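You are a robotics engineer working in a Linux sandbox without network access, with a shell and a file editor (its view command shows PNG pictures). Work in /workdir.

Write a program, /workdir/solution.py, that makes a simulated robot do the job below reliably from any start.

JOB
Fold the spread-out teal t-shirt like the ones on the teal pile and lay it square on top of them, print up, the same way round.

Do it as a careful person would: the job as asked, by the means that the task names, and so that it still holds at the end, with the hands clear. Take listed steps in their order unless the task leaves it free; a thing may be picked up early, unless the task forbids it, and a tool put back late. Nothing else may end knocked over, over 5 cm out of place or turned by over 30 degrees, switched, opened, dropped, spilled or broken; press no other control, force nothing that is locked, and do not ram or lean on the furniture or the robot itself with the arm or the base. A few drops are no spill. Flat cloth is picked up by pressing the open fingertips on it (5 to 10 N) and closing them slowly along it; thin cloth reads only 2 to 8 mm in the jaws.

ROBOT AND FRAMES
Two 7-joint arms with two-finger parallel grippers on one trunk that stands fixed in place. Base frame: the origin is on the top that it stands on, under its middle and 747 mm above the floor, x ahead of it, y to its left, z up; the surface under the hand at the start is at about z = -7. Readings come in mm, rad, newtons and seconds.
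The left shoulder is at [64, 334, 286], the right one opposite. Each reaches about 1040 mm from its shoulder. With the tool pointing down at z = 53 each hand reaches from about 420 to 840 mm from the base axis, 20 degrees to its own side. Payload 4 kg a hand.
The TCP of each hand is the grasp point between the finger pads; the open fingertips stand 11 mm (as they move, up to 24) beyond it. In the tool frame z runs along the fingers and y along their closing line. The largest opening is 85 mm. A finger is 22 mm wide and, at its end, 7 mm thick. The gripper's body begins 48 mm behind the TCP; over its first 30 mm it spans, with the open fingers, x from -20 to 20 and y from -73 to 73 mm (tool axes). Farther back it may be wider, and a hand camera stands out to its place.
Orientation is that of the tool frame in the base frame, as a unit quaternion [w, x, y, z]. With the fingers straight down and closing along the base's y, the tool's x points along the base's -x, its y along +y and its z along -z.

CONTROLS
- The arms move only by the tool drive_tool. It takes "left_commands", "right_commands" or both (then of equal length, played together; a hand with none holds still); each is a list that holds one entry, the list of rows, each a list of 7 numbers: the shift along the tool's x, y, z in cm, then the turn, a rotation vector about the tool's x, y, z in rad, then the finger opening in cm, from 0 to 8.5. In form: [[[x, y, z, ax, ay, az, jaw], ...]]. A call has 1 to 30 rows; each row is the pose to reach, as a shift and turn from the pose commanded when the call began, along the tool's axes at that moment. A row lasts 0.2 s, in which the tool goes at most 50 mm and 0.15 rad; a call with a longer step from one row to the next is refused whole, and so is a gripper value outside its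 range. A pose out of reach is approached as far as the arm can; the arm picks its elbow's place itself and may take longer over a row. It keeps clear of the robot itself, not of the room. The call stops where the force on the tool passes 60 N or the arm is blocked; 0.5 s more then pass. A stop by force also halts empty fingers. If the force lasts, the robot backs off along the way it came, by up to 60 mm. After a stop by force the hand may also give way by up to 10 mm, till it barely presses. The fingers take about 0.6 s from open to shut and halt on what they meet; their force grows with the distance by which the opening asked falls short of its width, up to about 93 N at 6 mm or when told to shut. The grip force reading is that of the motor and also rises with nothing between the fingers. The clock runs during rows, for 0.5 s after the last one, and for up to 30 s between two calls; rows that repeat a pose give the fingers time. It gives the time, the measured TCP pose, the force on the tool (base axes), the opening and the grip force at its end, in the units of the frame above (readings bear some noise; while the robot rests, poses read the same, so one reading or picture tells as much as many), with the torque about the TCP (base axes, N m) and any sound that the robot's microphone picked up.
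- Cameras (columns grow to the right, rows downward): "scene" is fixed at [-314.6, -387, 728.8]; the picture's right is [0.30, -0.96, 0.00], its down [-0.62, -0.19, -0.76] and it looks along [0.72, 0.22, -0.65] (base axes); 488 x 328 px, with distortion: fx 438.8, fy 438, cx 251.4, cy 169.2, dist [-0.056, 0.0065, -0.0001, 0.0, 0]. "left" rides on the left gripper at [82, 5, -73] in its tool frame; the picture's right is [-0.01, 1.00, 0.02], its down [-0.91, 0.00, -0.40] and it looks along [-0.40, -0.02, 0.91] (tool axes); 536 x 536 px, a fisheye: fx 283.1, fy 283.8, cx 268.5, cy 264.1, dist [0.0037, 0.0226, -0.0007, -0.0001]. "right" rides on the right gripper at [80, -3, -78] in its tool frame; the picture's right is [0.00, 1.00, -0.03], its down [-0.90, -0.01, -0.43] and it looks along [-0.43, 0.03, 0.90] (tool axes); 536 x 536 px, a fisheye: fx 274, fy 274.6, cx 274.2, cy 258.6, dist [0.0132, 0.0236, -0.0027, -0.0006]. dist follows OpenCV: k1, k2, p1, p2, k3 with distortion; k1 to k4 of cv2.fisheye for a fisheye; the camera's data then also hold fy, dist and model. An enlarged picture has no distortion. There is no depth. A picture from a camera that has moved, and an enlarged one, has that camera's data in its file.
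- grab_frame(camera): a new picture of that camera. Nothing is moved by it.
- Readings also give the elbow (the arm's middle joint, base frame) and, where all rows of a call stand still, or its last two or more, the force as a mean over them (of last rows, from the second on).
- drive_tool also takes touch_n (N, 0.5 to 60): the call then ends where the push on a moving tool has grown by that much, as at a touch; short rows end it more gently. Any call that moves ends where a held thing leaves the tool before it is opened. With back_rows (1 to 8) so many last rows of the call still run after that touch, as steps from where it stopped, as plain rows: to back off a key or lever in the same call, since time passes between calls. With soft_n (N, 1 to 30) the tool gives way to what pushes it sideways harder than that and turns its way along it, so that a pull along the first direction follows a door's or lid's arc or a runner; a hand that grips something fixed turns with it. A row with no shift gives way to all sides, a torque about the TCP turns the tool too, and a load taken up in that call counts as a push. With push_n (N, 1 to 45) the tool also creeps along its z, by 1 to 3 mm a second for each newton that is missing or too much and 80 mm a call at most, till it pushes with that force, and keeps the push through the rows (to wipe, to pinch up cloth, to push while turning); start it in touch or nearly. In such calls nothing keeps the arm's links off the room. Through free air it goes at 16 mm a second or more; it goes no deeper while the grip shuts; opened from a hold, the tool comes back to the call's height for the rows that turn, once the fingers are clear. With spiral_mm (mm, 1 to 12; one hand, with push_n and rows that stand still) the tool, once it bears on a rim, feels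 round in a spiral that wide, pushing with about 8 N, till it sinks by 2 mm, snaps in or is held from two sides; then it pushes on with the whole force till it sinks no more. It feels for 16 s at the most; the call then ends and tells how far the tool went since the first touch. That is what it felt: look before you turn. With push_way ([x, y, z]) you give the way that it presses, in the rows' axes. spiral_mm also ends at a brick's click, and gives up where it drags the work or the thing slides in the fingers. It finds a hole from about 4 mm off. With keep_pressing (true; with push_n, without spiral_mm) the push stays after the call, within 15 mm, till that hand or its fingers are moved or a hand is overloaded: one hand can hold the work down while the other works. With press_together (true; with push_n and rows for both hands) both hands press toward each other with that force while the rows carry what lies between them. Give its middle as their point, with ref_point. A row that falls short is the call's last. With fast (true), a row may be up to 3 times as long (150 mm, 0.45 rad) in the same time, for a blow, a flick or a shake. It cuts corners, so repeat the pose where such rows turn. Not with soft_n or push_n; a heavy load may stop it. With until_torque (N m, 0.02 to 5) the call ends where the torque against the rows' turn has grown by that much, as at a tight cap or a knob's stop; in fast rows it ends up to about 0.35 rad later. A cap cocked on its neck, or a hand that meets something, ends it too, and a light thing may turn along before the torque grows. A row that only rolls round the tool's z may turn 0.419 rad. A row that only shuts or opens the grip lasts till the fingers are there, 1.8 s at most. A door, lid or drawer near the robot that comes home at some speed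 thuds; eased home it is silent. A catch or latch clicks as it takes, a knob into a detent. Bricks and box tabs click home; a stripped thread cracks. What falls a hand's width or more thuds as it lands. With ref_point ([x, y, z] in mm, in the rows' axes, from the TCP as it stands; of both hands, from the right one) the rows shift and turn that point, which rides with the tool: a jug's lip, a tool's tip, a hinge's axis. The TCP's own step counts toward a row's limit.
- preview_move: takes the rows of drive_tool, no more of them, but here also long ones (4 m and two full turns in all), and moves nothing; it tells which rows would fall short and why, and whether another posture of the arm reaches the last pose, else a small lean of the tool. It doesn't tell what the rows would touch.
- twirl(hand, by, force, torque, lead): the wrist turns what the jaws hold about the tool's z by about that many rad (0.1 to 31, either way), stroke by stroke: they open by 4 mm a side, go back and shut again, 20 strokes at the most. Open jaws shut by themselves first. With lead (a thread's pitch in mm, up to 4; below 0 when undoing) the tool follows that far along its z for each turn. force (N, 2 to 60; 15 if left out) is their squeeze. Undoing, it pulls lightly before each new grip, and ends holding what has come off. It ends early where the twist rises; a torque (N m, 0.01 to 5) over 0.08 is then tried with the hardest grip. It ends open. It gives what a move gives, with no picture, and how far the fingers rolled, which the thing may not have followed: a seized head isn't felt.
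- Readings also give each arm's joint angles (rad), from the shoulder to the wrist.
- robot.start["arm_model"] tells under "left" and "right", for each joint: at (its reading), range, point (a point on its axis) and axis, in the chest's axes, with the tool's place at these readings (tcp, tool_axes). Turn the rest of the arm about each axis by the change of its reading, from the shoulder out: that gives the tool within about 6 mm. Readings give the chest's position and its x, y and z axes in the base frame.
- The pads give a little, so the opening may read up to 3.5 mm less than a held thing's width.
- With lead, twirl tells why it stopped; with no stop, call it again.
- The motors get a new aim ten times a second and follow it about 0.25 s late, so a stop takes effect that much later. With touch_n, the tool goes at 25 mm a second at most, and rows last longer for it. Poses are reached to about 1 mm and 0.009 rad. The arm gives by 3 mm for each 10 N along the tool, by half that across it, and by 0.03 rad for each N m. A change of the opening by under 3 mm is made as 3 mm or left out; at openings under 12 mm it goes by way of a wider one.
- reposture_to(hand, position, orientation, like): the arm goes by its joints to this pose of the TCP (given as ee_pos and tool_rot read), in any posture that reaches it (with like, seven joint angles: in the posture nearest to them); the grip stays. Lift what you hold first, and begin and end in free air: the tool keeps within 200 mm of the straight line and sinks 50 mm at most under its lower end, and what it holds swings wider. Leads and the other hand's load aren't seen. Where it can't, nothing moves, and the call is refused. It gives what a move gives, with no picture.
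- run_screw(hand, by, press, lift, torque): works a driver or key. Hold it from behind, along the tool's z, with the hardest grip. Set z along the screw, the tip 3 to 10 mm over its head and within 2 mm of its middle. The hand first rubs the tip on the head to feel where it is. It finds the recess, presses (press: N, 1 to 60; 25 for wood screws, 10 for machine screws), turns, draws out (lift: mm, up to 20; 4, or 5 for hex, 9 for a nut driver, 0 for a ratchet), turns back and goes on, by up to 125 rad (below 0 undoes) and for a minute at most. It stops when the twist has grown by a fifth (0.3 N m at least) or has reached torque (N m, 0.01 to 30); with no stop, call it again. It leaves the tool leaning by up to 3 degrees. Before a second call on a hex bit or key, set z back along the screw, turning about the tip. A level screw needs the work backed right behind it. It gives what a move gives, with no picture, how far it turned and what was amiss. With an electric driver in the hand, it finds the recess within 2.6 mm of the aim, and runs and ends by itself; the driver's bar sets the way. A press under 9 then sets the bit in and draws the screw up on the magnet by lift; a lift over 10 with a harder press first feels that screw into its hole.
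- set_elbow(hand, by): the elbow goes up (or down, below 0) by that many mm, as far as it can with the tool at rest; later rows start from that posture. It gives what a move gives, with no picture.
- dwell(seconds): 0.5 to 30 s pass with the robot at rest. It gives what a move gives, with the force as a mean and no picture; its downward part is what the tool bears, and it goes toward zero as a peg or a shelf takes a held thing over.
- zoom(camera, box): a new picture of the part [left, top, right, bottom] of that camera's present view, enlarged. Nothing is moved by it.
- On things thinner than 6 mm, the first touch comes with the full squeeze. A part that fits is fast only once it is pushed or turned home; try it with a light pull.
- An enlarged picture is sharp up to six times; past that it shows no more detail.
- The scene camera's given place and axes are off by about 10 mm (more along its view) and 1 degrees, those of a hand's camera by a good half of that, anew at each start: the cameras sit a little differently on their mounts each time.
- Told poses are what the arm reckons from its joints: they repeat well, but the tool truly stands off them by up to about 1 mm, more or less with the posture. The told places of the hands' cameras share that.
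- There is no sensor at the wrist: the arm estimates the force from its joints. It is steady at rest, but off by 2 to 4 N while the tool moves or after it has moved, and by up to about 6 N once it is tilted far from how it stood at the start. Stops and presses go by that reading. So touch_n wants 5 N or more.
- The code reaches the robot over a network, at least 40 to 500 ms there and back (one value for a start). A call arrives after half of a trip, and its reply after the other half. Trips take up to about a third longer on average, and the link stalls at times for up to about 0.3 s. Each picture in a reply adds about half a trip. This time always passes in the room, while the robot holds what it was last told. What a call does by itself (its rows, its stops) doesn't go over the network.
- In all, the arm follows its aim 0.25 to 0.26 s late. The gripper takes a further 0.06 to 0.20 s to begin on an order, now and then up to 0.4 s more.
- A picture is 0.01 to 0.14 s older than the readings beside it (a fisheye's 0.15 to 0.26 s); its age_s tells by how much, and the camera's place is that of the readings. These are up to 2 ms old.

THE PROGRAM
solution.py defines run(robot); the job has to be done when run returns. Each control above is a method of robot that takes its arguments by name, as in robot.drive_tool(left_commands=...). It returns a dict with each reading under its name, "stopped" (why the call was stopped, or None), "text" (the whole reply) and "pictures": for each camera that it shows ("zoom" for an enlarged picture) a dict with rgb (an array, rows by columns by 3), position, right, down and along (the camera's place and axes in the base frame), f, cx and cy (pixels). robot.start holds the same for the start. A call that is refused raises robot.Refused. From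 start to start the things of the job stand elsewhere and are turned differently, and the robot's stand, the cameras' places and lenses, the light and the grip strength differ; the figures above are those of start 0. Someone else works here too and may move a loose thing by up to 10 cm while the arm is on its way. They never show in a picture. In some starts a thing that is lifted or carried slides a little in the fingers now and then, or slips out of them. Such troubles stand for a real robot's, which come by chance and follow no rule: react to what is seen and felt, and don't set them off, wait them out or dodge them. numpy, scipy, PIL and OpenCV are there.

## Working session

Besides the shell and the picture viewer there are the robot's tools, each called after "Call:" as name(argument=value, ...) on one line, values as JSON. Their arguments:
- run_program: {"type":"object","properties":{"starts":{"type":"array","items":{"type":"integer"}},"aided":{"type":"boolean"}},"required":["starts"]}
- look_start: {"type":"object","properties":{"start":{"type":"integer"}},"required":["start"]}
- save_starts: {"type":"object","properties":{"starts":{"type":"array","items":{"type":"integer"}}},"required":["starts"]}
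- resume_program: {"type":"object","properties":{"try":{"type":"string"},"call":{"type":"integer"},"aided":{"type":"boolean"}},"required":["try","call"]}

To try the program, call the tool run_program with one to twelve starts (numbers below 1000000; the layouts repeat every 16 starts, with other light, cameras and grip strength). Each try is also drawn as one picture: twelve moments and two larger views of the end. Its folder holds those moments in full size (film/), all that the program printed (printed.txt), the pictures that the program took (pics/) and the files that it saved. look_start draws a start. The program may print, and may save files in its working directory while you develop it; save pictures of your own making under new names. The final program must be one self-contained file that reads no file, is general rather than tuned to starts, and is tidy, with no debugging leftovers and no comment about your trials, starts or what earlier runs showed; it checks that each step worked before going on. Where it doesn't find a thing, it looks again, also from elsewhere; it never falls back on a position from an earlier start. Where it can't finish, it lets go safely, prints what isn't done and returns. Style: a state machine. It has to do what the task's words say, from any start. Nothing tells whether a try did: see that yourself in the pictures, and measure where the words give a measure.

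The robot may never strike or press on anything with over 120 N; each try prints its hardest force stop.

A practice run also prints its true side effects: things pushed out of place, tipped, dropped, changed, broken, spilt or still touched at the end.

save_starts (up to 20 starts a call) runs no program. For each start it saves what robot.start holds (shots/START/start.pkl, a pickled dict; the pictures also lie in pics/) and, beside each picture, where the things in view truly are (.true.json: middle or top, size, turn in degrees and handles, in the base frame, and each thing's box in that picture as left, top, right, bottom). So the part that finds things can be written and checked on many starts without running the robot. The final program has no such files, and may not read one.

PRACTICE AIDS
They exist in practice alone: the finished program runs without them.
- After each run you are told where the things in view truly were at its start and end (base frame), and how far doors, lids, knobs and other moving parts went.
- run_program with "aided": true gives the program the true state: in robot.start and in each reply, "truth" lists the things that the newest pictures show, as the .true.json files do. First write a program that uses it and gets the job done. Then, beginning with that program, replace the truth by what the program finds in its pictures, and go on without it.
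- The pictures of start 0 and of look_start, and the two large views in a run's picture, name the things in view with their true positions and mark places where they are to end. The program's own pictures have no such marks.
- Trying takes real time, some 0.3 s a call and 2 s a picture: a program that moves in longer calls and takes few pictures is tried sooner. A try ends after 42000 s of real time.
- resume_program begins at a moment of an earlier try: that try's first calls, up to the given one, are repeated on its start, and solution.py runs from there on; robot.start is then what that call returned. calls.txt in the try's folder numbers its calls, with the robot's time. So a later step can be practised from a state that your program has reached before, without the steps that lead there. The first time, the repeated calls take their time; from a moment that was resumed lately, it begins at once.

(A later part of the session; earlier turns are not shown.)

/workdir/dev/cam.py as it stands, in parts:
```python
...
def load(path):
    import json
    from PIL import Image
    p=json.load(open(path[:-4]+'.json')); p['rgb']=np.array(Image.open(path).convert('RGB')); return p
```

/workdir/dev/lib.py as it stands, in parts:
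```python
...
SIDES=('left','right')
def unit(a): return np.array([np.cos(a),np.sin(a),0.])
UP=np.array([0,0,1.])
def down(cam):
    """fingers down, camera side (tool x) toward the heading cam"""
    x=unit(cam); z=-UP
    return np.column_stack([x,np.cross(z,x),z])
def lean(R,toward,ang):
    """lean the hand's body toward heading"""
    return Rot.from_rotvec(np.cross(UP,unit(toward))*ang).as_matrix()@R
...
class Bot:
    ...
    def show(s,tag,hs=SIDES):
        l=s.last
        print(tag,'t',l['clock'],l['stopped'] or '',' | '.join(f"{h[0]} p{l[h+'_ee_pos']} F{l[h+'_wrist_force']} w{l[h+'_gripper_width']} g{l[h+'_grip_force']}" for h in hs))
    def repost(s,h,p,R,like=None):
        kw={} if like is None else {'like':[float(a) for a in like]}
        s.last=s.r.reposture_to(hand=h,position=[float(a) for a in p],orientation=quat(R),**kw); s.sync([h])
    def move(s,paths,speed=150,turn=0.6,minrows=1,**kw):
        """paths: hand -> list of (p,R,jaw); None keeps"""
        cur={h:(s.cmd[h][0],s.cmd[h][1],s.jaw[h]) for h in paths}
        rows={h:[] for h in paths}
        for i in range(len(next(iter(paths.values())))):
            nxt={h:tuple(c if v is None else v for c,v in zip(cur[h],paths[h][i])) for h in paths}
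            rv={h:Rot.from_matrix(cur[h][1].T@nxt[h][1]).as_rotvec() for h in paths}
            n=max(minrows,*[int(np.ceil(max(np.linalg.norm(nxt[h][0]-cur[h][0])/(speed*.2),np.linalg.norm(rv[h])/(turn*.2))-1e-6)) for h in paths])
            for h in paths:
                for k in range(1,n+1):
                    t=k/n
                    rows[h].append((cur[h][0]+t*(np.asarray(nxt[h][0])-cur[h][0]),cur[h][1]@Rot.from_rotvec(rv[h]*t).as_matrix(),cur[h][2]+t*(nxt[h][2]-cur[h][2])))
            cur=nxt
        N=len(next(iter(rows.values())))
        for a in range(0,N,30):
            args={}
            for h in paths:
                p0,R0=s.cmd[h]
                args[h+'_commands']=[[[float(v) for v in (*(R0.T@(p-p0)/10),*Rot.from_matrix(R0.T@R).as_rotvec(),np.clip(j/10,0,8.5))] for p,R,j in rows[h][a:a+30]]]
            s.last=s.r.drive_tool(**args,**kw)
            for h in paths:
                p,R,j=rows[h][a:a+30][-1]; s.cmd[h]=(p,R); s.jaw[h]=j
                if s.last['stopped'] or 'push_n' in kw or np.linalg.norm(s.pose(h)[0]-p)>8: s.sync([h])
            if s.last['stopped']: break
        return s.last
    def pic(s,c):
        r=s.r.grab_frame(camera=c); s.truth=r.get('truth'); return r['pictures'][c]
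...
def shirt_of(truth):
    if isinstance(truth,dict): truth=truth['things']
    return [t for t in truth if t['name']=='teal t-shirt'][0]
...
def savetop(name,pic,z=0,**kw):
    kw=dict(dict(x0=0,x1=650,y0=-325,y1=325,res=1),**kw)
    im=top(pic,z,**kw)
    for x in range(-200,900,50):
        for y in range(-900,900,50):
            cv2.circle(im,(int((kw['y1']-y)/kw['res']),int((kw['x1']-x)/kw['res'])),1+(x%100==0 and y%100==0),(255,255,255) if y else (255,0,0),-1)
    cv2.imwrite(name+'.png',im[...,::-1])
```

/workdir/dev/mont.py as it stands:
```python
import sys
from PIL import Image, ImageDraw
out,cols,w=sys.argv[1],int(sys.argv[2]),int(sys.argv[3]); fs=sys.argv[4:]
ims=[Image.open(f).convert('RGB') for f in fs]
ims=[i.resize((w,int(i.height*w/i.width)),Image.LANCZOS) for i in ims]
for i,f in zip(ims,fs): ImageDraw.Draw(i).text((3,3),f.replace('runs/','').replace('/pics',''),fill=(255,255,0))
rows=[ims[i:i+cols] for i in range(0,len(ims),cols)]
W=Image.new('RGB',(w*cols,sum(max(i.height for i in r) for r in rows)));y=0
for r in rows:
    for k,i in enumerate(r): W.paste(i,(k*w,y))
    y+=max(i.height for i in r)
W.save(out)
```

Call:
run_program(starts=[11], aided=true)

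```text
start 11: the program ran to its end; ended at 13 s after 15 calls; force stops 0; side effects: none; picture: runs/005_start11/film.png
truly, at the start (base frame, mm): teal t-shirt middle [279.0, -6.0, 2.0], its own corners (two of the hem, then the upper outer ends) [[79.0, 100.0, 2.0], [120.0, -166.0, 4.0], [398.0, -199.0, 3.0], [334.0, 214.0, 3.0]], the middle of its top edge [439.0, 19.0, 2.0], 100% lying open; folded teal t-shirt middle [266.0, -409.0, 30.0], turned -75.0 degrees; folded teal t-shirt middle [266.0, -418.0, 10.0], turned -77.0 degrees; spray bottle middle [567.0, -590.0, 135.0], turned 94.0 degrees
truly, at the end (base frame, mm): teal t-shirt middle [279.0, -6.0, 2.0], its own corners (two of the hem, then the upper outer ends) [[79.0, 100.0, 2.0], [120.0, -166.0, 4.0], [398.0, -199.0, 3.0], [334.0, 214.0, 3.0]], the middle of its top edge [439.0, 19.0, 2.0], 100% lying open; folded teal t-shirt middle [266.0, -409.0, 30.0], turned -75.0 degrees; folded teal t-shirt middle [266.0, -418.0, 10.0], turned -77.0 degrees; spray bottle middle [567.0, -590.0, 135.0], turned 94.0 degrees
right_ee_pos: [464.4, -283.3, 264.5]
right_tool_rot: [0.002, -0.571, 0.821, 0.0]
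right_wrist_force: [0.4, 0.4, 1.8]
right_moment: [0.04, 0.14, 0.08]
right_gripper_width: 29.7
right_grip_force: 0.1
right_joint angles: [-0.55, 1.25, -2.112, 1.653, 1.162, 2.047, 3.063]
right_elbow: [391.0, -550.2, 424.0]
right hand out of reach, approached as far as the arm can: row 1 (row 1: joint 6, 7 at its end (1 is at the shoulder); short by 27.0 mm and 0.0 rad)
left joints allow a turn about the tool's z of: [1.745, -5.411]
right joints allow a turn about the tool's z of: [6.283, 0.0]
chest position: [0.1, -0.0, 285.9]
chest axes: [[1.0, 0.0, 0.0], [0.0, 1.0, 0.0], [0.0, 0.0, 1.0]]
press t 4.8  l p[426.0, 166.7, 242.2] F[-1.4, 0.8, 1.9] w29.7 g0.2 | r p[465.5, -282.9, 253.3] F[0.3, 0.2, 1.6] w29.7 g0.2
closed t 7.0  l p[427.7, 167.1, 231.8] F[-1.0, 0.2, 0.5] w0.0 g46.5 | r p[463.3, -283.5, 243.6] F[0.0, -0.3, 1.6] w0.0 g45.7
lift t 7.9  l p[413.9, 154.6, 224.4] F[-0.7, 0.1, 0.8] w0.0 g46.7 | r p[461.1, -275.4, 238.8] F[0.5, -0.7, 0.3] w0.0 g46.5
{'name': 'teal t-shirt', 'centre': [279.0, -6.0, 2.0], 'corners': [[334.0, 214.0, 3.0], [79.0, 100.0, 2.0], [120.0, -166.0, 4.0], [398.0, -199.0, 3.0]], 'top_z': 9.0, 'own_corners': [[79.0, 100.0, 2.0], [120.0, -166.0, 4.0], [398.0, -199.0, 3.0], [334.0, 214.0, 3.0]], 'lies_open': 1.0, 'neck': [439.0, 19.0, 2.0]}
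down t 9.0  l p[399.5, 143.0, 217.6] F[0.4, 1.3, 1.9] w0.0 g46.6 | r p[459.2, -272.9, 237.7] F[0.8, -0.4, 0.1] w0.0 g46.2
{'name': 'teal t-shirt', 'centre': [279.0, -6.0, 2.0], 'corners': [[334.0, 214.0, 3.0], [79.0, 100.0, 2.0], [120.0, -166.0, 4.0], [398.0, -199.0, 3.0]], 'top_z': 9.0, 'own_corners': [[79.0, 100.0, 2.0], [120.0, -166.0, 4.0], [398.0, -199.0, 3.0], [334.0, 214.0, 3.0]], 'lies_open': 1.0, 'neck': [439.0, 19.0, 2.0]}
open t 10.1  l p[384.6, 125.8, 207.5] F[0.4, 0.8, 1.0] w0.0 g46.3 | r p[457.9, -270.0, 234.2] F[0.4, -0.3, 1.1] w0.0 g46.6
up t 11.4  l p[370.3, 108.9, 198.6] F[-0.7, 0.4, 1.1] w20.0 g0.0 | r p[456.7, -268.4, 233.5] F[1.1, 0.2, 1.2] w20.0 g0.2
look t 12.8  l p[342.0, 65.5, 239.3] F[-1.9, 1.2, 0.1] w45.9 g0.0 | r p[447.2, -292.0, 222.8] F[0.9, 0.3, 1.0] w22.7 g0.1
{'name': 'teal t-shirt', 'centre': [279.0, -6.0, 2.0], 'corners': [[334.0, 214.0, 3.0], [79.0, 100.0, 2.0], [120.0, -166.0, 4.0], [398.0, -199.0, 3.0]], 'top_z': 9.0, 'own_corners': [[79.0, 100.0, 2.0], [120.0, -166.0, 4.0], [398.0, -199.0, 3.0], [334.0, 214.0, 3.0]], 'lies_open': 1.0, 'neck': [439.0, 19.0, 2.0]}
13.702266693115234
```

```bash
cd /workdir; python3 -c "
import pickle,numpy as np
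from scipy.spatial.transform import Rotation as Rot
np.set_printoptions(precision=2,suppress=True,linewidth=200)
for s in range(16):
    d=pickle.load(open(f'shots/{s}/start.pkl','rb'))
    print(s,d['left_joint angles'],d['right_joint angles'])
for s in (0,11):
  d=pickle.load(open(f'shots/{s}/start.pkl','rb'))
  for h in ('left','right'):
    m=d['arm_model'][h]
    R=np.eye(3);t=np.zeros(3)
    print(s,h)
    for p,a,q in zip(m['point'],m['axis'],m['at']):
        p=np.array(p);a=np.array(a)
        print(R@p+t,R@a)
        r=Rot.from_rotvec(-a*q).as_matrix(); t=t+R@(p-r@p);R=R@r
    print(R@m['tcp']+t,(R@np.array(m['tool_axes']).T).T.ravel())
"; grep "joint angles" runs/003_start11/printed.txt
```

```text
0 [0.728, 0.463, -0.202, 1.424, 0.094, 1.265, 2.203] [0.075, 0.358, 0.717, 1.628, -0.244, 1.248, -2.449]
1 [0.707, 0.841, 0.03, 0.588, -0.023, 1.714, 2.454] [-0.288, 0.463, 0.44, 1.421, -0.197, 1.304, -2.402]
2 [0.679, 0.419, -0.213, 1.478, 0.091, 1.255, 2.239] [-0.459, 0.436, 0.284, 1.461, -0.124, 1.262, -2.386]
3 [0.349, 0.469, -0.382, 1.429, 0.176, 1.276, 2.396] [0.623, 0.59, 1.166, 1.566, -0.552, 1.354, -2.538]
4 [0.66, 0.787, 0.016, 0.635, -0.01, 1.719, 2.489] [-0.536, 0.454, 0.229, 1.477, -0.106, 1.225, -2.363]
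5 [0.721, 0.887, 0.044, 0.436, -0.037, 1.819, 2.438] [0.955, 0.255, 1.614, 1.772, -0.258, 1.388, -2.431]
6 [0.55, 0.73, -0.168, 0.763, 0.112, 1.655, 2.475] [-0.265, 0.483, 0.447, 1.443, -0.213, 1.265, -2.41]
7 [0.937, 0.405, 0.134, 1.253, -0.054, 1.485, 2.334] [-0.195, 0.321, 0.503, 1.639, -0.162, 1.225, -2.41]
8 [0.791, 0.454, -0.106, 1.421, 0.049, 1.271, 2.241] [0.232, 0.253, 0.876, 1.597, -0.197, 1.382, -2.478]
9 [0.881, 0.422, 0.059, 1.436, -0.026, 1.281, 2.321] [-0.3, 0.478, 0.419, 1.473, -0.199, 1.232, -2.396]
10 [0.283, 0.374, 0.935, 1.653, -0.314, 1.272, -2.429] [0.925, 0.501, 0.045, 1.393, -0.024, 1.248, 2.264]
11 [0.03, 0.408, -0.668, 1.553, 0.26, 1.272, 2.409] [-0.723, 0.709, -1.478, 1.642, 0.712, 1.457, 2.318]
12 [0.497, 0.742, -0.305, 0.812, 0.206, 1.611, 2.423] [-0.527, 0.396, 0.232, 1.445, -0.091, 1.312, -2.377]
13 [0.422, 0.682, -0.326, 0.925, 0.204, 1.56, 2.459] [0.555, 0.45, 1.131, 1.67, -0.422, 1.293, -2.484]
14 [0.787, 0.4, -0.051, 1.452, 0.019, 1.29, 2.302] [-0.318, 0.414, 0.387, 1.524, -0.162, 1.236, -2.414]
15 [0.806, 0.649, 0.005, 0.836, -0.003, 1.656, 2.34] [0.279, 0.251, 0.871, 1.698, -0.199, 1.283, -2.508]
0 left
[  60.   330.  -128.3] [ 0.  0. -1.]
[ 60.02 335.38   0.  ] [0. 1. 0.]
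[ 59.97 341.8  210.42] [ 0. -0.  1.]
[ 59.95 335.4  420.78] [0. 1. 0.]
[ 59.92 329.03 629.21] [-0. -0.  1.]
[ 59.93 328.79 735.19] [0. 1. 0.]
[ 59.9  328.68 902.59] [-0.  0.  1.]
[  59.8   328.74 1044.69] [-1.  0. -0. -0. -1.  0. -0.  0.  1.]
0 right
[  60.  -330.  -128.3] [0. 0. 1.]
[  60.   -335.41    0.  ] [-0.  1.  0.]
[  59.96 -341.74  210.44] [ 0. -0. -1.]
[  59.97 -335.33  420.76] [-0.  1. -0.]
[  59.91 -328.98  629.19] [ 0. -0. -1.]
[  59.94 -328.8   735.08] [-0.  1. -0.]
[  59.88 -328.61  902.58] [ 0. -0. -1.]
[  59.89 -328.61 1044.58] [-1. -0. -0.  0. -1.  0. -0.  0.  1.]
11 left
[  60.   330.  -128.3] [ 0.  0. -1.]
[ 60.04 335.4    0.  ] [0. 1. 0.]
[ 60.   341.72 210.41] [0. 0. 1.]
[ 60.02 335.36 420.79] [ 0.  1. -0.]
[ 60.   329.01 629.18] [0. 0. 1.]
[ 60.   328.78 735.12] [ 0.  1. -0.]
[ 60.04 328.68 902.62] [-0.  0.  1.]
[  60.03  328.75 1044.62] [-1.  0. -0. -0. -1.  0. -0.  0.  1.]
11 right
[  60.  -330.  -128.3] [0. 0. 1.]
[  59.95 -335.38    0.  ] [0. 1. 0.]
[  59.95 -341.76  210.38] [ 0.  0. -1.]
[  59.93 -335.38  420.83] [0. 1. 0.]
[  59.9  -329.01  629.24] [ 0.  0. -1.]
[  59.96 -328.86  735.25] [-0.  1.  0.]
[  60.04 -328.64  902.65] [-0.  0. -1.]
[  60.05 -328.61 1044.75] [-1. -0.  0.  0. -1. -0.  0. -0.  1.]
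left_joint angles: [1.527, 0.298, 0.787, 1.606, -0.215, 1.328, -0.709]
right_joint angles: [-0.723, 0.709, -1.478, 1.642, 0.712, 1.456, 2.318]
left_joint angles: [1.525, 0.298, 0.787, 1.606, -0.215, 1.33, -0.709]
right_joint angles: [-0.147, 0.103, 0.269, 2.14, -0.033, 0.902, 0.435]
left_joint angles: [1.159, 0.714, 0.923, 2.11, -0.867, 0.759, -1.391]
right_joint angles: [0.764, 0.545, 0.325, 1.902, -0.251, 0.735, -1.716]
left_joint angles: [1.105, 0.785, 0.845, 2.126, -0.984, 0.691, -1.295]
right_joint angles: [0.719, 0.663, 0.267, 1.95, -0.314, 0.567, -1.656]
left_joint angles: [1.107, 0.785, 0.845, 2.128, -0.984, 0.691, -1.295]
right_joint angles: [0.707, 0.7, 0.251, 1.951, -0.33, 0.531, -1.642]
left_joint angles: [1.1, 0.78, 0.841, 2.126, -0.983, 0.693, -1.292]
right_joint angles: [0.705, 0.695, 0.251, 1.957, -0.339, 0.529, -1.637]
```

```bash
cd /workdir; cat >> dev/lib.py <<'E'
def Rz(a): c,s=np.cos(a),np.sin(a); return np.array([[c,-s,0],[s,c,0],[0,0,1]])
def Ry(a): c,s=np.cos(a),np.sin(a); return np.array([[c,0,s],[0,1,0],[-s,0,c]])
def wrap(a): return (a+np.pi)%(2*np.pi)-np.pi
def ik(h,p,R,sw=0.):
    k=1 if h=='left' else -1
    S=np.array([60,330*k,286.]); L1,L2,L3=420.8,314.3,309.5
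    W=np.asarray(p)-L3*R[:,2]; d=W-S; D=np.linalg.norm(d); d=d/D; Dc=np.clip(D,110,734)
    al=(L1**2-L2**2+Dc**2)/(2*Dc); r=np.sqrt(L1**2-al**2)
    n=UP-d*d[2]; n/=np.linalg.norm(n)
    E=S+al*d+r*(np.cos(sw)*n+np.sin(sw)*np.cross(n,d))
    e=(E-S)/L1; a1=np.arctan2(e[1],e[0]); a2=np.arccos(e[2])
    if e[:2]@d[:2]<0: a1=wrap(a1+np.pi); a2=-a2
    M=Rz(a1)@Ry(a2); f=M.T@(W-E); f/=np.linalg.norm(f); a3=np.arctan2(f[1],f[0]); a4=np.arccos(f[2])
    M=M@Rz(a3)@Ry(a4); z=M.T@R[:,2]; a5=np.arctan2(z[1],z[0]); a6=np.arccos(z[2])
    M=M@Rz(a5)@Ry(a6); x=-M.T@R[:,0]; a7=np.arctan2(x[1],x[0])
    return np.array([-k*a1,a2,k*a3,a4,k*a5,a6,k*a7]),E,W,D
E
python3 - <<'E'
exec(open('/workdir/dev/lib.py').read())
np.set_printoptions(precision=2,suppress=True)
print(ik('left',[537.9,-73,301],down(np.pi)),ik('right',[370.6,62.1,245.5],down(np.pi)))
E
python3 - <<'E'
s=open('/workdir/dev/e3.py').read()
import re
s=re.sub(r"    b.move\(\{h:\[\(None,down\(np.pi\+k.*\n","""    for h,p in (('right',[430,-130,120]),('left',[200,0,150])): b.repost(h,p,down(a),ik(h,p,down(a))[0])\n""",s)
open('/workdir/dev/e3.py','w').write(s)
s=open('/workdir/dev/lib.py').read()
s=s.replace("            if s.last['stopped']: break","            if 'out of reach' in s.last['text']: print(s.last['text']); raise RuntimeError('reach')\n            if s.last['stopped']: break")
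open('/workdir/dev/lib.py','w').write(s)
E
cat dev/lib.py dev/e3.py > solution.py
```

```text
(array([ 0.7 ,  0.84,  0.  ,  0.59, -0.  ,  1.71,  2.44]), array([300.03, 127.59, 566.16]), array([537.9, -73. , 610.5]), np.float64(704.3420049947326)) (array([ 0.9 ,  0.5 , -0.  ,  1.39,  0.  ,  1.25,  2.24]), array([ 185.58, -171.46,  655.01]), array([370.6,  62.1, 555. ]), np.float64(567.9575424272487))
```

Call:
run_program(starts=[11], aided=true)

```text
start 11: the program crashed; ended at 44 s after 10 calls; force stops 0; side effects: club tee is still touched; picture: runs/006_start11/film.png
truly, at the start (base frame, mm): teal t-shirt middle [279.0, -6.0, 2.0], its own corners (two of the hem, then the upper outer ends) [[79.0, 100.0, 2.0], [120.0, -166.0, 4.0], [398.0, -199.0, 3.0], [334.0, 214.0, 3.0]], the middle of its top edge [439.0, 19.0, 2.0], 100% lying open; folded teal t-shirt middle [266.0, -409.0, 30.0], turned -75.0 degrees; folded teal t-shirt middle [266.0, -418.0, 10.0], turned -77.0 degrees; spray bottle middle [567.0, -590.0, 135.0], turned 94.0 degrees
truly, at the end (base frame, mm): teal t-shirt middle [289.0, -30.0, 7.0], its own corners (two of the hem, then the upper outer ends) [[98.0, 63.0, 2.0], [117.0, -115.0, 1.0], [384.0, -46.0, 1.0], [363.0, 159.0, 2.0]], the middle of its top edge [445.0, -42.0, 2.0], 75% lying open; folded teal t-shirt middle [266.0, -409.0, 30.0], turned -75.0 degrees; folded teal t-shirt middle [266.0, -418.0, 10.0], turned -77.0 degrees
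0.0, 285.9]
chest axes: [[1.0, 0.0, 0.0], [0.0, 1.0, 0.0], [0.0, 0.0, 1.0]]
press t 23.9  l p[124.5, -108.8, 26.8] F[-1.1, 0.0, 1.2] w85.3 g0.0 | r p[420.2, -63.5, 25.7] F[0.7, 0.2, 1.7] w85.3 g0.0
closed t 38.3  l p[126.5, -109.6, 26.3] F[-0.8, -0.5, 8.5] w3.2 g49.4 | r p[419.1, -62.8, 26.5] F[0.4, -1.2, 6.0] w4.1 g58.0
lift t 41.0  l p[117.3, -65.6, 105.3] F[1.9, 0.2, 1.1] w3.2 g49.9 | r p[406.2, 16.5, 179.7] F[-2.1, 0.1, -1.5] w4.1 g57.3
{'name': 'teal t-shirt', 'centre': [286.0, 16.0, 63.0], 'corners': [[444.0, 28.0, 53.0], [349.0, 184.0, 3.0], [104.0, 57.0, 2.0], [120.0, -77.0, 56.0]], 'top_z': 171.0, 'own_corners': [[104.0, 57.0, 2.0], [122.0, -73.0, 46.0], [392.0, -12.0, 44.0], [359.0, 177.0, 2.0]], 'lies_open': 0.48, 'neck': [430.0, 13.0, 95.0]}
clock: 44.1
left_ee_pos: [127.1, -133.6, 41.5]
left_tool_rot: [-0.202, 0.977, 0.074, -0.013]
left_wrist_force: [-1.6, 0.5, 0.4]
left_moment: [-0.1, -0.25, -0.25]
left_gripper_width: 3.2
left_grip_force: 49.0
left_joint angles: [1.424, 0.969, 0.0, 1.285, 0.002, 1.295, -1.576]
left_elbow: [116.2, -12.1, 523.9]
left hand out of reach, approached as far as the arm can: row 10 (row 10: the arm would meet the other arm; short by 13.0 mm and 0.052 rad)
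right_ee_pos: [424.5, -97.7, 40.0]
right_tool_rot: [-0.226, 0.971, 0.075, -0.019]
right_wrist_force: [0.7, 0.9, 0.9]
right_moment: [-0.2, 0.02, 0.04]
right_gripper_width: 3.5
right_grip_force: 57.7
right_joint angles: [-0.065, 0.766, -0.445, 2.012, -0.398, 0.396, 0.262]
right_elbow: [349.0, -355.1, 591.0]
left joints allow a turn about the tool's z of: [5.411, -1.745]
right joints allow a turn about the tool's z of: [3.491, 0.0]
chest position: [0.1, -0.0, 285.9]
chest axes: [[1.0, 0.0, 0.0], [0.0, 1.0, 0.0], [0.0, 0.0, 1.0]]
Traceback (most recent call last):
  File "solution.py", line 133, in run
    b.move(path(both({h:78-H[h]*.15 for h in H},{h:H[h]*.7 for h in H},.2),both(110,8,.5)),speed=100); b.show('down')
    ~~~~~~^^^^^^^^^^^^^^^^^^^^^^^^^^^^^^^^^^^^^^^^^^^^^^^^^^^^^^^^^^^^^^^^^^^^^^^^^^^^^^^^^^^^^^^^^^^
  File "solution.py", line 55, in move
    if 'out of reach' in s.last['text']: print(s.last['text']); raise RuntimeError('reach')
                                                                ^^^^^^^^^^^^^^^^^^^^^^^^^^^
RuntimeError: reach
```

```bash
cd /workdir; cat runs/006_start11/calls.txt; ls runs/006_start11/pics/*.png;  python3 dev/mont.py pics/m.png 2 500 $(ls runs/006_start11/pics/*.png | tail -2)
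```

```text
1 8.4 s reposture_to
2 19.9 s reposture_to
3 21.7 s drive_tool
4 23.9 s drive_tool
5 38.3 s drive_tool
6 38.4 s grab_frame
7 41.0 s drive_tool
8 41.1 s grab_frame
9 41.3 s grab_frame
10 44.1 s drive_tool
runs/006_start11/pics/000_left.png
runs/006_start11/pics/000_right.png
runs/006_start11/pics/000_scene.png
runs/006_start11/pics/009_left.png
runs/006_start11/pics/011_left.png
runs/006_start11/pics/012_right.png
```

View /workdir/pics/m.png

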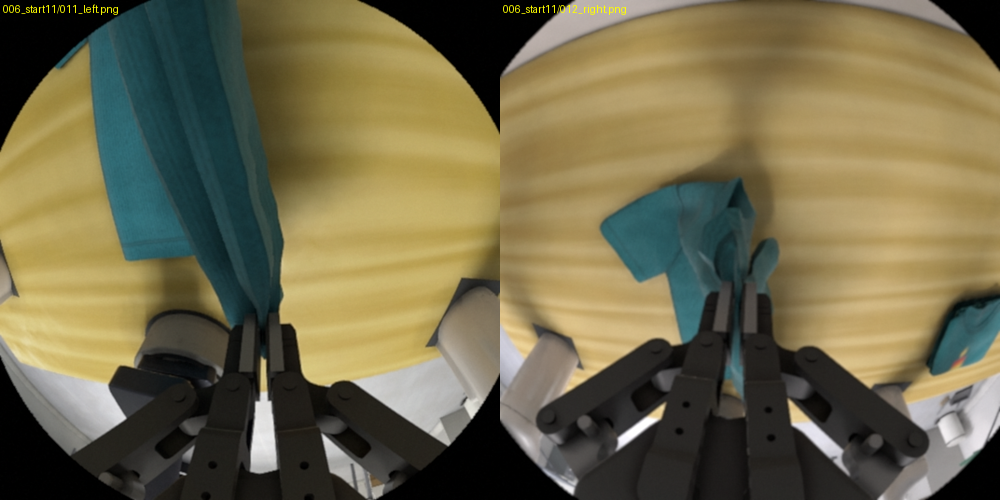

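View /workdir/runs/006_start11/film.png

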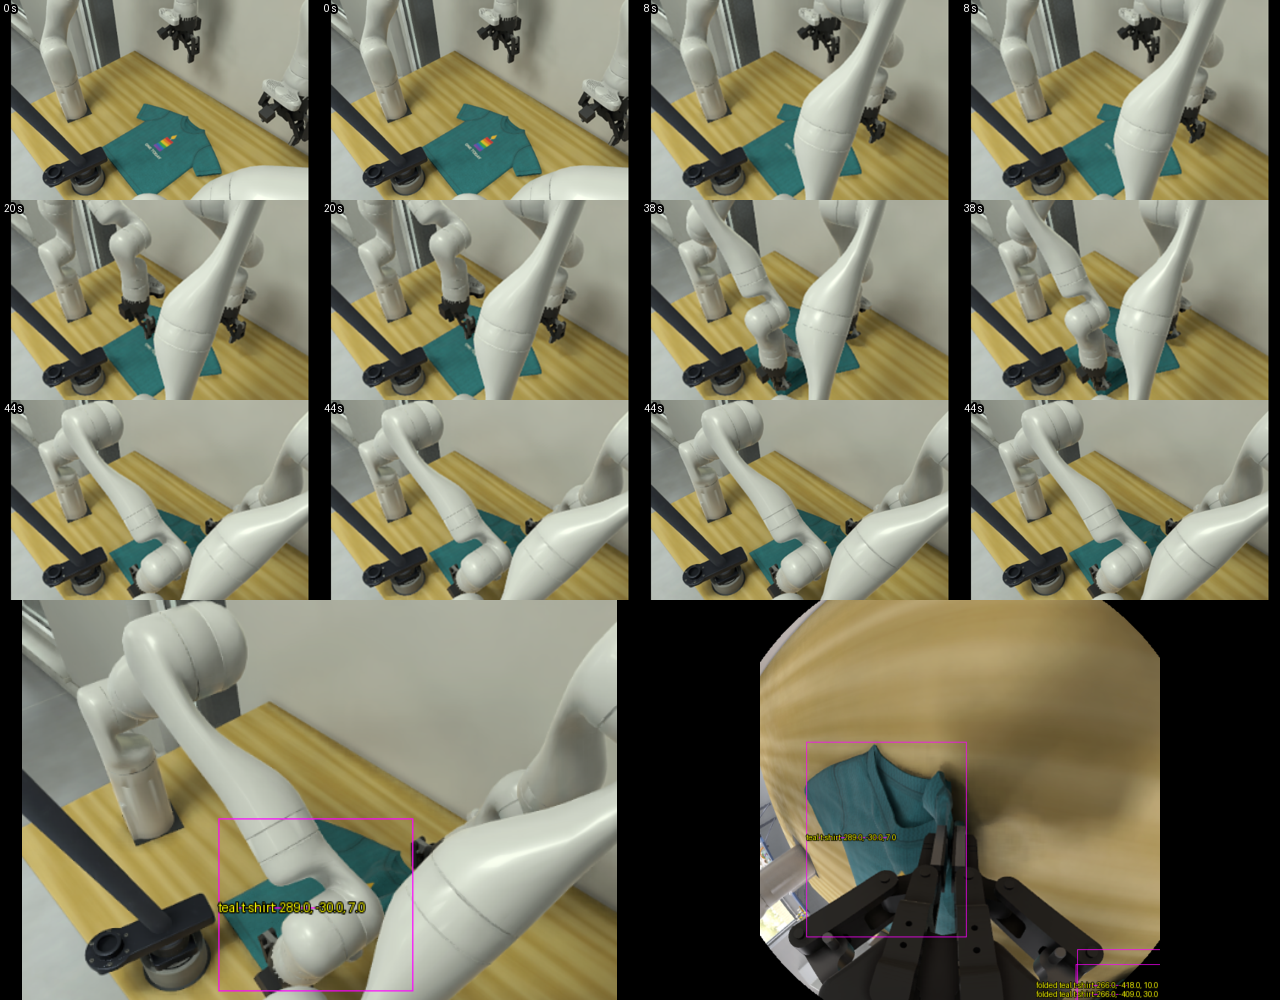

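```bash
cd /workdir; cat > dev/e4.py <<'E'
def path(*w): return {h:[k[h] for k in w] for h in w[0]}
def side(b,O,a,sg,S,H,tend,tilt,name,J=26):
    u=unit(a); v=np.cross(UP,u)
    def both(t,z,tilt=0,j=None): 
        f=lambda q,h: q[h] if isinstance(q,dict) else q
        out={}
        for h in SIDES:
            R=lean(down(a),a+sg*np.pi/2,tilt)
            out[h]=(O+S[h]*u+sg*f(t,h)*v+f(z,h)*UP-23*R[:,2],R,j)
        return out
    b.move(path(both(78,80,0,J),both(78,10,0,J)),speed=240); b.show('above')
    b.move({h:[(None,None,None)] for h in SIDES},minrows=8,push_n=7); b.show('press')
    b.move({h:[(None,None,0)] for h in SIDES},minrows=2,push_n=7); b.show('closed')
    b.pic('left')
    b.move(path(both({h:78-H[h]*.15 for h in H},{h:H[h]*.5 for h in H}),both({h:78-H[h]*.6 for h in H},H)),speed=100); b.show('lift')
    b.pic('left'); b.pic('right'); print(shirt_of(b.truth))
    b.move(path(both({h:78-H[h]*.25 for h in H},{h:H[h]*.7 for h in H},tilt*.4),both(tend,8,tilt)),speed=100); b.show('down')
    b.pic('left'); b.pic('right'); print(shirt_of(b.truth))
    b.move(path(both(tend,8,tilt,20))); b.show('open')
    b.move(path(both(tend+10,45,tilt,20),both(tend+10,100,0,20))); b.show('up')
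    b.move({'left':[(np.array([300,0,300.]),down(0.0),85)],'right':[(np.array([430,-350,200.]),None,30)]},speed=240,turn=.7); b.show('look')
    savetop(name,b.pic('left'),2); print(shirt_of(b.truth))
def run(robot):
    b=Bot(robot); t0=time.time()
    a=np.radians(8.75); O=np.array([99.5,-33,0.])
    S={'left':12,'right':312}; H={'left':90,'right':165}
    side(b,O,a,-1,S,H,85,.3,'fold1')
    T=shirt_of(b.truth); c=np.array(T['own_corners']); d=np.array(T['neck'])-c[0]
    a=np.arctan2(d[1],d[0])+np.arctan2(134.5,343); O=c[0]-134.5*unit(a+np.pi/2); O[2]=0; print(a,O)
    side(b,O,a,1,S,H,85,.3,'fold2')
    print(time.time()-t0)
E
cat dev/lib.py dev/e4.py > solution.py
```

```text
(no output)
```

Call:
resume_program(try="006_start11", call=2, aided=true)

```text
start 11: the program crashed; ended at 59 s after 22 calls; force stops 0; side effects: club tee is still touched; picture: runs/007_start11/film.png
truly, at the start (base frame, mm): teal t-shirt middle [279.0, -6.0, 2.0], its own corners (two of the hem, then the upper outer ends) [[79.0, 100.0, 2.0], [120.0, -166.0, 4.0], [398.0, -199.0, 3.0], [334.0, 214.0, 3.0]], the middle of its top edge [439.0, 19.0, 2.0], 100% lying open; folded teal t-shirt middle [266.0, -409.0, 30.0], turned -75.0 degrees; folded teal t-shirt middle [266.0, -418.0, 10.0], turned -77.0 degrees; spray bottle middle [567.0, -590.0, 135.0], turned 94.0 degrees
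truly, at the end (base frame, mm): teal t-shirt middle [291.0, -19.0, 9.0], its own corners (two of the hem, then the upper outer ends) [[100.0, 14.0, 1.0], [132.0, -107.0, 2.0], [374.0, -32.0, 1.0], [375.0, -6.0, 1.0]], the middle of its top edge [442.0, 12.0, 2.0], 55% lying open
 g0.2 | r p[407.7, 51.2, 26.0] F[0.1, -0.5, 6.8] w25.1 g0.5
closed t 52.7  l p[109.5, 15.7, 26.4] F[-0.9, 0.0, 6.5] w2.4 g21.2 | r p[408.2, 51.7, 26.3] F[-1.0, -0.5, 8.0] w4.1 g15.1
lift t 55.6  l p[116.1, -37.3, 110.7] F[-0.1, 1.1, 1.3] w2.4 g20.8 | r p[418.3, -47.1, 184.7] F[-0.6, 2.4, -0.4] w4.1 g15.1
{'name': 'teal t-shirt', 'centre': [298.0, -59.0, 60.0], 'corners': [[460.0, -46.0, 142.0], [105.0, -34.0, 83.0], [135.0, -124.0, 8.0], [443.0, -88.0, 6.0]], 'top_z': 169.0, 'own_corners': [[117.0, -32.0, 47.0], [132.0, -107.0, 2.0], [377.0, -35.0, 1.0], [386.0, -18.0, 37.0]], 'lies_open': 0.3, 'neck': [448.0, -46.0, 95.0]}
clock: 58.5
left_ee_pos: [108.9, 20.5, 43.3]
left_tool_rot: [0.121, 0.991, 0.061, 0.009]
left_wrist_force: [0.5, 0.9, 1.8]
left_moment: [-0.08, -0.05, -0.04]
left_gripper_width: 2.4
left_grip_force: 20.1
left_joint angles: [1.401, 0.497, 0.0, 2.525, 0.051, -0.127, -1.578]
left_elbow: [99.0, 133.0, 655.8]
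left hand out of reach, approached as far as the arm can: row 10 (row 10: joint 4 at its end (1 is at the shoulder); short by 8.0 mm and 0.017 rad)
right_ee_pos: [405.9, 57.7, 42.4]
right_tool_rot: [0.137, 0.989, 0.059, 0.008]
right_wrist_force: [-0.4, -0.3, 0.9]
right_moment: [0.03, -0.24, 0.04]
right_gripper_width: 3.5
right_grip_force: 14.1
right_joint angles: [0.988, 0.923, 0.073, 1.335, 0.147, 1.093, -0.901]
right_elbow: [249.0, -53.0, 539.0]
left joints allow a turn about the tool's z of: [5.585, -2.793]
right joints allow a turn about the tool's z of: [2.443, -4.538]
chest position: [0.1, -0.0, 285.9]
chest axes: [[1.0, 0.0, 0.0], [0.0, 1.0, 0.0], [0.0, 0.0, 1.0]]
Traceback (most recent call last):
  File "solution.py", line 142, in run
    side(b,O,a,1,S,H,85,.3,'fold2')
    ~~~~^^^^^^^^^^^^^^^^^^^^^^^^^^^
  File "solution.py", line 129, in side
    b.move(path(both({h:78-H[h]*.25 for h in H},{h:H[h]*.7 for h in H},tilt*.4),both(tend,8,tilt)),speed=100); b.show('down')
    ~~~~~~^^^^^^^^^^^^^^^^^^^^^^^^^^^^^^^^^^^^^^^^^^^^^^^^^^^^^^^^^^^^^^^^^^^^^^^^^^^^^^^^^^^^^^^^^^^^^^^^^^^
  File "solution.py", line 55, in move
    if 'out of reach' in s.last['text']: print(s.last['text']); raise RuntimeError('reach')
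                                                                ^^^^^^^^^^^^^^^^^^^^^^^^^^^
RuntimeError: reach
```

```bash
cd /workdir; R=runs/007_start11; cat $R/calls.txt | tr '\n' ';'; head -16 $R/printed.txt;  python3 dev/mont.py pics/m.png 4 480 $(ls $R/pics/*.png | tail -9) $R/fold1.png
```

```text
1 8.4 s reposture_to;2 19.9 s reposture_to;3 21.5 s drive_tool;4 23.8 s drive_tool;5 25.7 s drive_tool;6 25.9 s grab_frame;7 28.7 s drive_tool;8 28.8 s grab_frame;9 29.0 s grab_frame;10 31.8 s drive_tool;11 31.9 s grab_frame;12 32.1 s grab_frame;13 33.2 s drive_tool;14 34.8 s drive_tool;15 36.7 s drive_tool;16 36.8 s grab_frame;17 39.9 s drive_tool;18 42.1 s drive_tool;19 52.7 s drive_tool;20 52.8 s grab_frame;21 55.6 s drive_tool;22 55.7 s grab_frame;23 55.9 s grab_frame;24 58.5 s drive_tool;above t 21.5  l p[123.9, -108.8, 32.9] F[-1.1, 0.7, 1.5] w25.9 g0.0 | r p[420.0, -62.7, 31.8] F[0.4, -0.4, 1.8] w26.5 g0.1
press t 23.8  l p[124.0, -109.0, 26.1] F[-0.5, 1.8, 6.5] w25.9 g0.1 | r p[420.0, -62.8, 26.1] F[-0.4, -1.0, 8.0] w26.5 g0.2
closed t 25.7  l p[124.7, -109.4, 26.8] F[0.0, 0.4, 7.7] w2.7 g58.2 | r p[420.7, -62.5, 26.2] F[-0.3, 1.0, 7.2] w2.4 g58.0
lift t 28.7  l p[114.9, -54.3, 111.2] F[0.9, 0.5, 0.0] w2.7 g57.7 | r p[403.1, 34.7, 184.6] F[-0.5, -1.6, -0.9] w2.4 g57.5
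{'name': 'teal t-shirt', 'centre': [282.0, 30.0, 61.0], 'corners': [[446.0, 64.0, 53.0], [330.0, 201.0, 2.0], [97.0, 61.0, 2.0], [118.0, -70.0, 61.0]], 'top_z': 167.0, 'own_corners': [[97.0, 61.0, 2.0], [119.0, -65.0, 52.0], [387.0, -3.0, 45.0], [341.0, 196.0, 1.0]], 'lies_open': 0.51, 'neck': [431.0, 46.0, 94.0]}
down t 31.8  l p[124.7, -120.5, 29.1] F[-2.1, 1.9, 4.5] w2.4 g57.7 | r p[421.0, -77.1, 28.8] F[0.2, 1.8, 4.3] w2.4 g57.8
{'name': 'teal t-shirt', 'centre': [284.0, -15.0, 5.0], 'corners': [[350.0, 179.0, 2.0], [91.0, 70.0, 2.0], [118.0, -132.0, 1.0], [440.0, -70.0, 1.0]], 'top_z': 25.0, 'own_corners': [[91.0, 70.0, 2.0], [115.0, -111.0, 0.0], [375.0, -37.0, 1.0], [350.0, 179.0, 2.0]], 'lies_open': 0.77, 'neck': [438.0, -21.0, 2.0]}
open t 33.2  l p[124.7, -121.3, 28.8] F[-0.9, 0.0, 4.8] w19.7 g0.0 | r p[421.5, -77.3, 29.3] F[0.6, 0.3, 5.8] w20.5 g0.0
up t 34.8  l p[125.5, -124.2, 120.3] F[-1.6, 0.6, 1.0] w19.7 g0.0 | r p[421.7, -80.0, 121.2] F[0.6, -0.3, -0.3] w20.5 g0.0
look t 36.7  l p[299.4, -0.1, 299.1] F[-0.7, 0.3, 0.4] w85.3 g0.1 | r p[428.3, -351.3, 198.9] F[0.6, 0.7, 2.1] w28.4 g0.1
{'name': 'teal t-shirt', 'centre': [284.0, -17.0, 5.0], 'corners': [[350.0, 179.0, 2.0], [91.0, 70.0, 2.0], [120.0, -139.0, 11.0], [429.0, -105.0, 2.0]], 'top_z': 26.0, 'own_corners': [[91.0, 70.0, 2.0], [117.0, -118.0, 1.0], [375.0, -37.0, 1.0], [350.0, 179.0, 2.0]], 'lies_open': 0.79, 'neck': [441.0, -20.0, 2.0]}
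0.12201207488328714 [107.36993702 -63.50009424   0.        ]
above t 39.9  l p[109.4, 15.9, 31.2] F[-0.8, 0.2, 2.4] w25.7 g0.0 | r p[406.9, 50.7, 29.1] F[0.3, -0.1, 0.7] w25.1 g0.1
press t 42.1  l p[109.3, 15.8, 26.0] F[-1.5, 1.1, 6.4] w25.7 g0.2 | r p[407.7, 51.2, 26.0] F[0.1, -0.5, 6.8] w25.1 g0.5
closed t 52.7  l p[109.5, 15.7, 26.4] F[-0.9, 0.0, 6.5] w2.4 g21.2 | r p[408.2, 51.7, 26.3] F[-1.0, -0.5, 8.0] w4.1 g15.1
lift t 55.6  l p[116.1, -37.3, 110.7] F[-0.1, 1.1, 1.3] w2.4 g20.8 | r p[418.3, -47.1, 184.7] F[-0.6, 2.4, -0.4] w4.1 g15.1
```

View /workdir/pics/m.png

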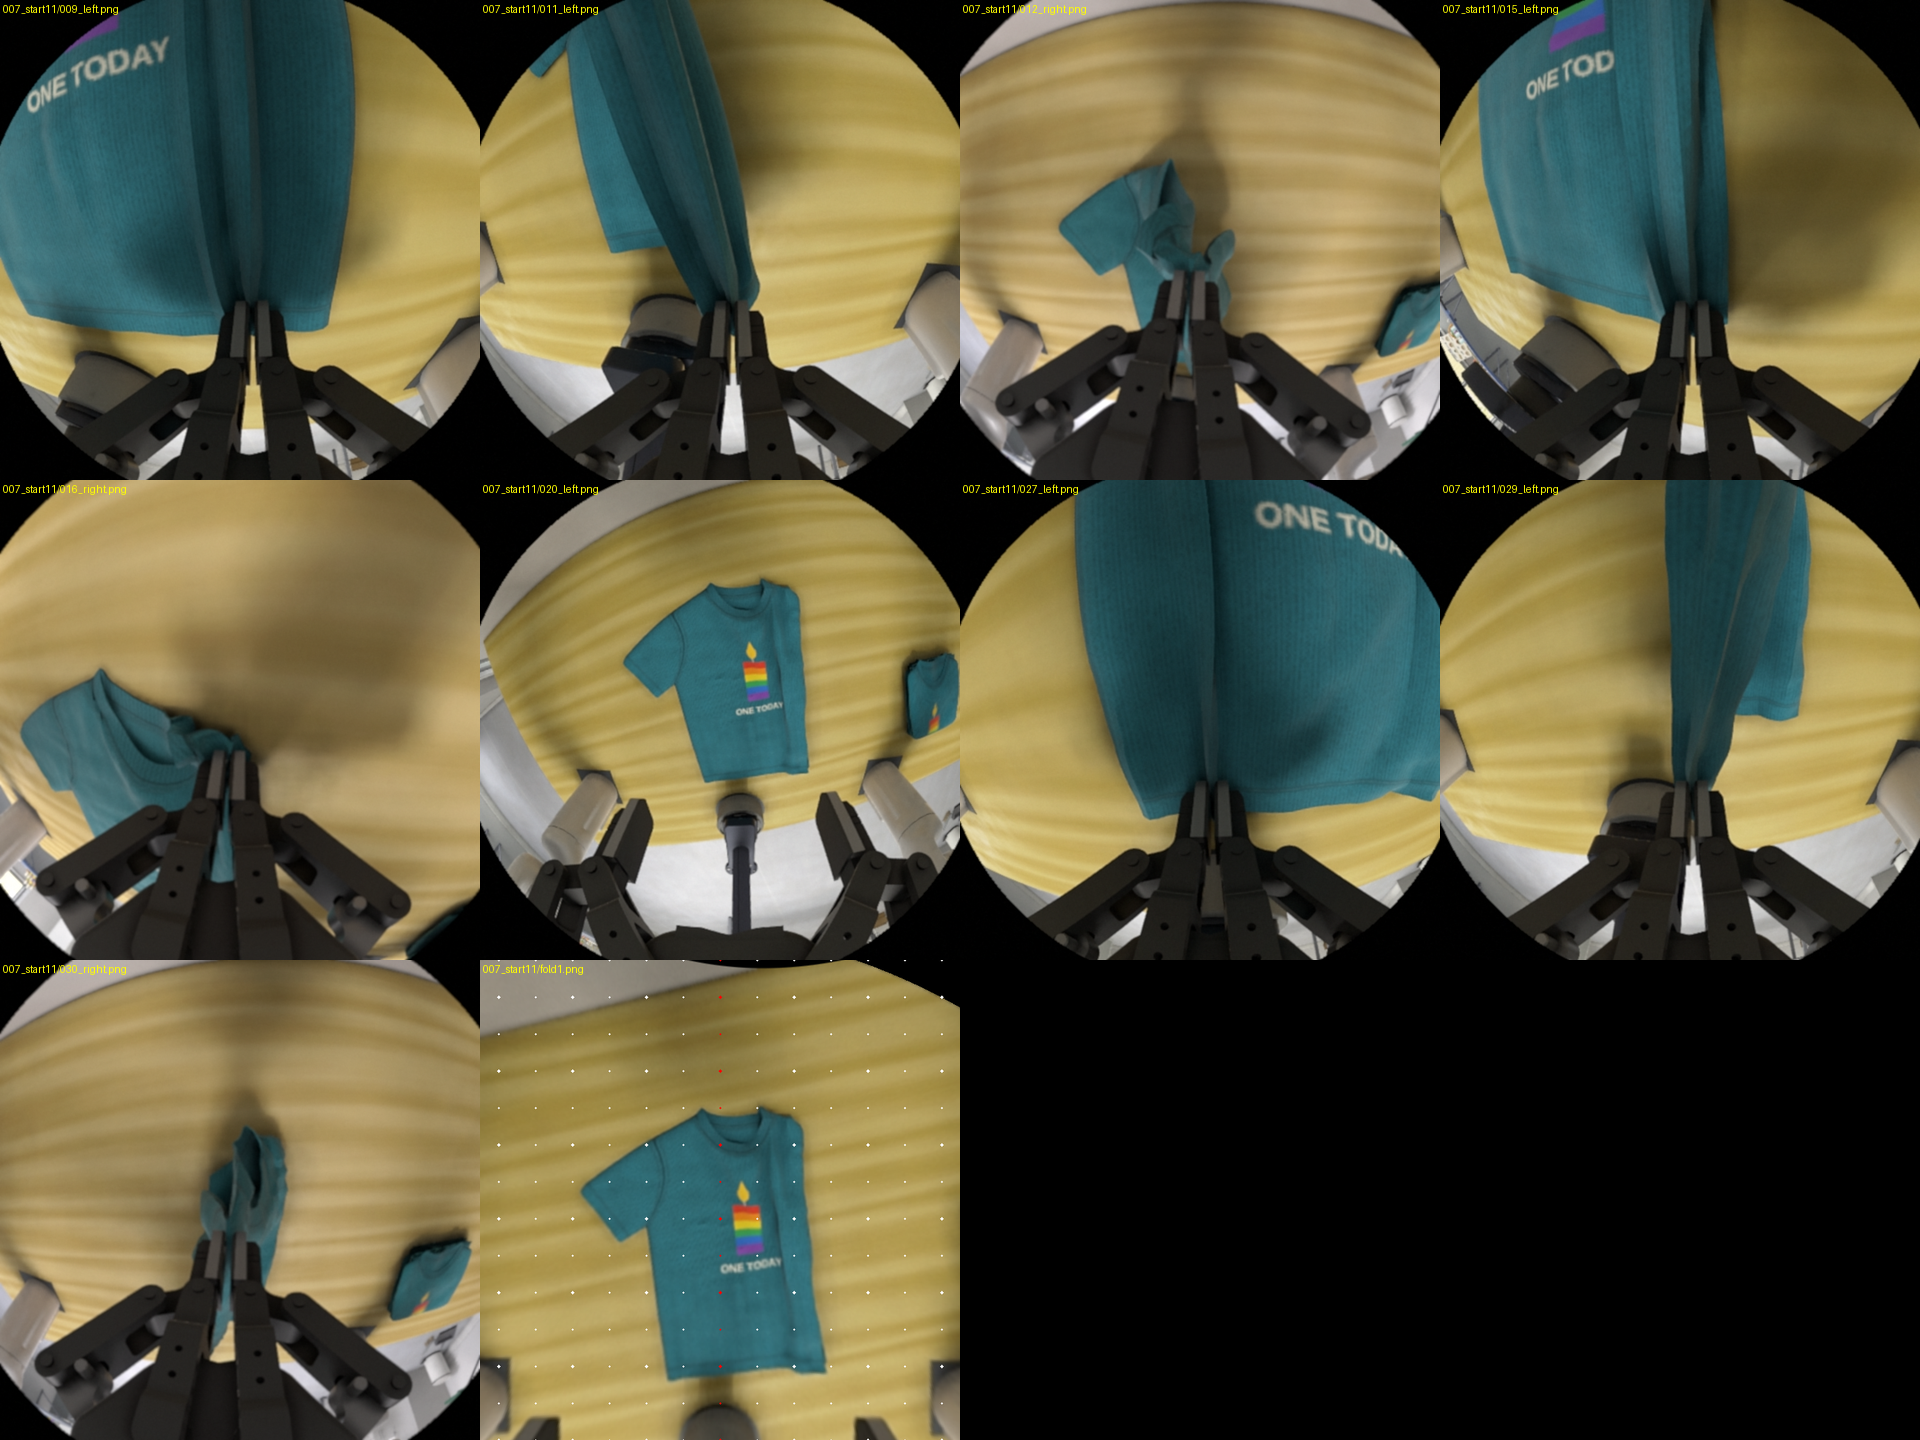

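```bash
cd /workdir; cat > dev/e5.py <<'E'
def path(*w): return {h:[k[h] for k in w] for h in w[0]}
def brief(b):
    T=shirt_of(b.truth); print('   ',T['own_corners'],T['neck'],T['top_z'],T['corners'])
def side(b,O,a,sg,S,H,tend,tilt,name,J=26):
    u=unit(a); v=np.cross(UP,u)
    def both(t,z,tilt=0,j=None): 
        f=lambda q,h: q[h] if isinstance(q,dict) else q
        out={}
        for h in SIDES:
            R=lean(down(a),a+sg*np.pi/2,tilt)
            out[h]=(O+S[h]*u+sg*f(t,h)*v+f(z,h)*UP-23*R[:,2],R,j)
        return out
    b.move(path(both(78,80,0,J),both(78,10,0,J)),speed=240); b.show('above')
    b.move({h:[(None,None,None)] for h in SIDES},minrows=6,push_n=7); b.show('press')
    b.move({h:[(None,None,0)] for h in SIDES},minrows=3); b.show('closed')
    b.move(path(both({h:78-H[h]*.25 for h in H},{h:H[h]*.5 for h in H}),both({h:78-H[h]*.7 for h in H},H)),speed=130); b.show('lift')
    b.pic('left'); brief(b)
    b.move(path(both(45,50,tilt*.6),both(78,20,tilt)),speed=130); b.show('down')
    b.pic('left'); brief(b)
    b.move(path(both(tend,10,tilt)),speed=80); b.show('drag')
    b.pic('left'); brief(b)
    b.move(path(both(tend,10,tilt,20),both(tend,10,tilt,20),both(tend+10,45,tilt,20),both(tend+10,100,0,20))); b.show('up')
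    b.move({'left':[(np.array([300,0,300.]),down(0.0),85)],'right':[(np.array([430,-350,200.]),None,30)]},speed=240,turn=.7); b.show('look')
    savetop(name,b.pic('left'),2); brief(b)
def run(robot):
    b=Bot(robot); t0=time.time()
    a=np.radians(8.75); O=np.array([99.5,-33,0.])
    S={'left':12,'right':312}; H={'left':90,'right':155}
    side(b,O,a,-1,S,H,120,.2,'fold1')
    T=shirt_of(b.truth); c=np.array(T['own_corners']); d=c[3]-c[0]
    a=np.arctan2(d[1],d[0])-np.arctan2(114,255)+a; O=c[0]-134.5*unit(a+np.pi/2); O[2]=0; print(a,O)
    side(b,O,a,1,S,H,110,.15,'fold2')
    print(time.time()-t0)
E
cat dev/lib.py dev/e5.py > solution.py
```

```text
(no output)
```

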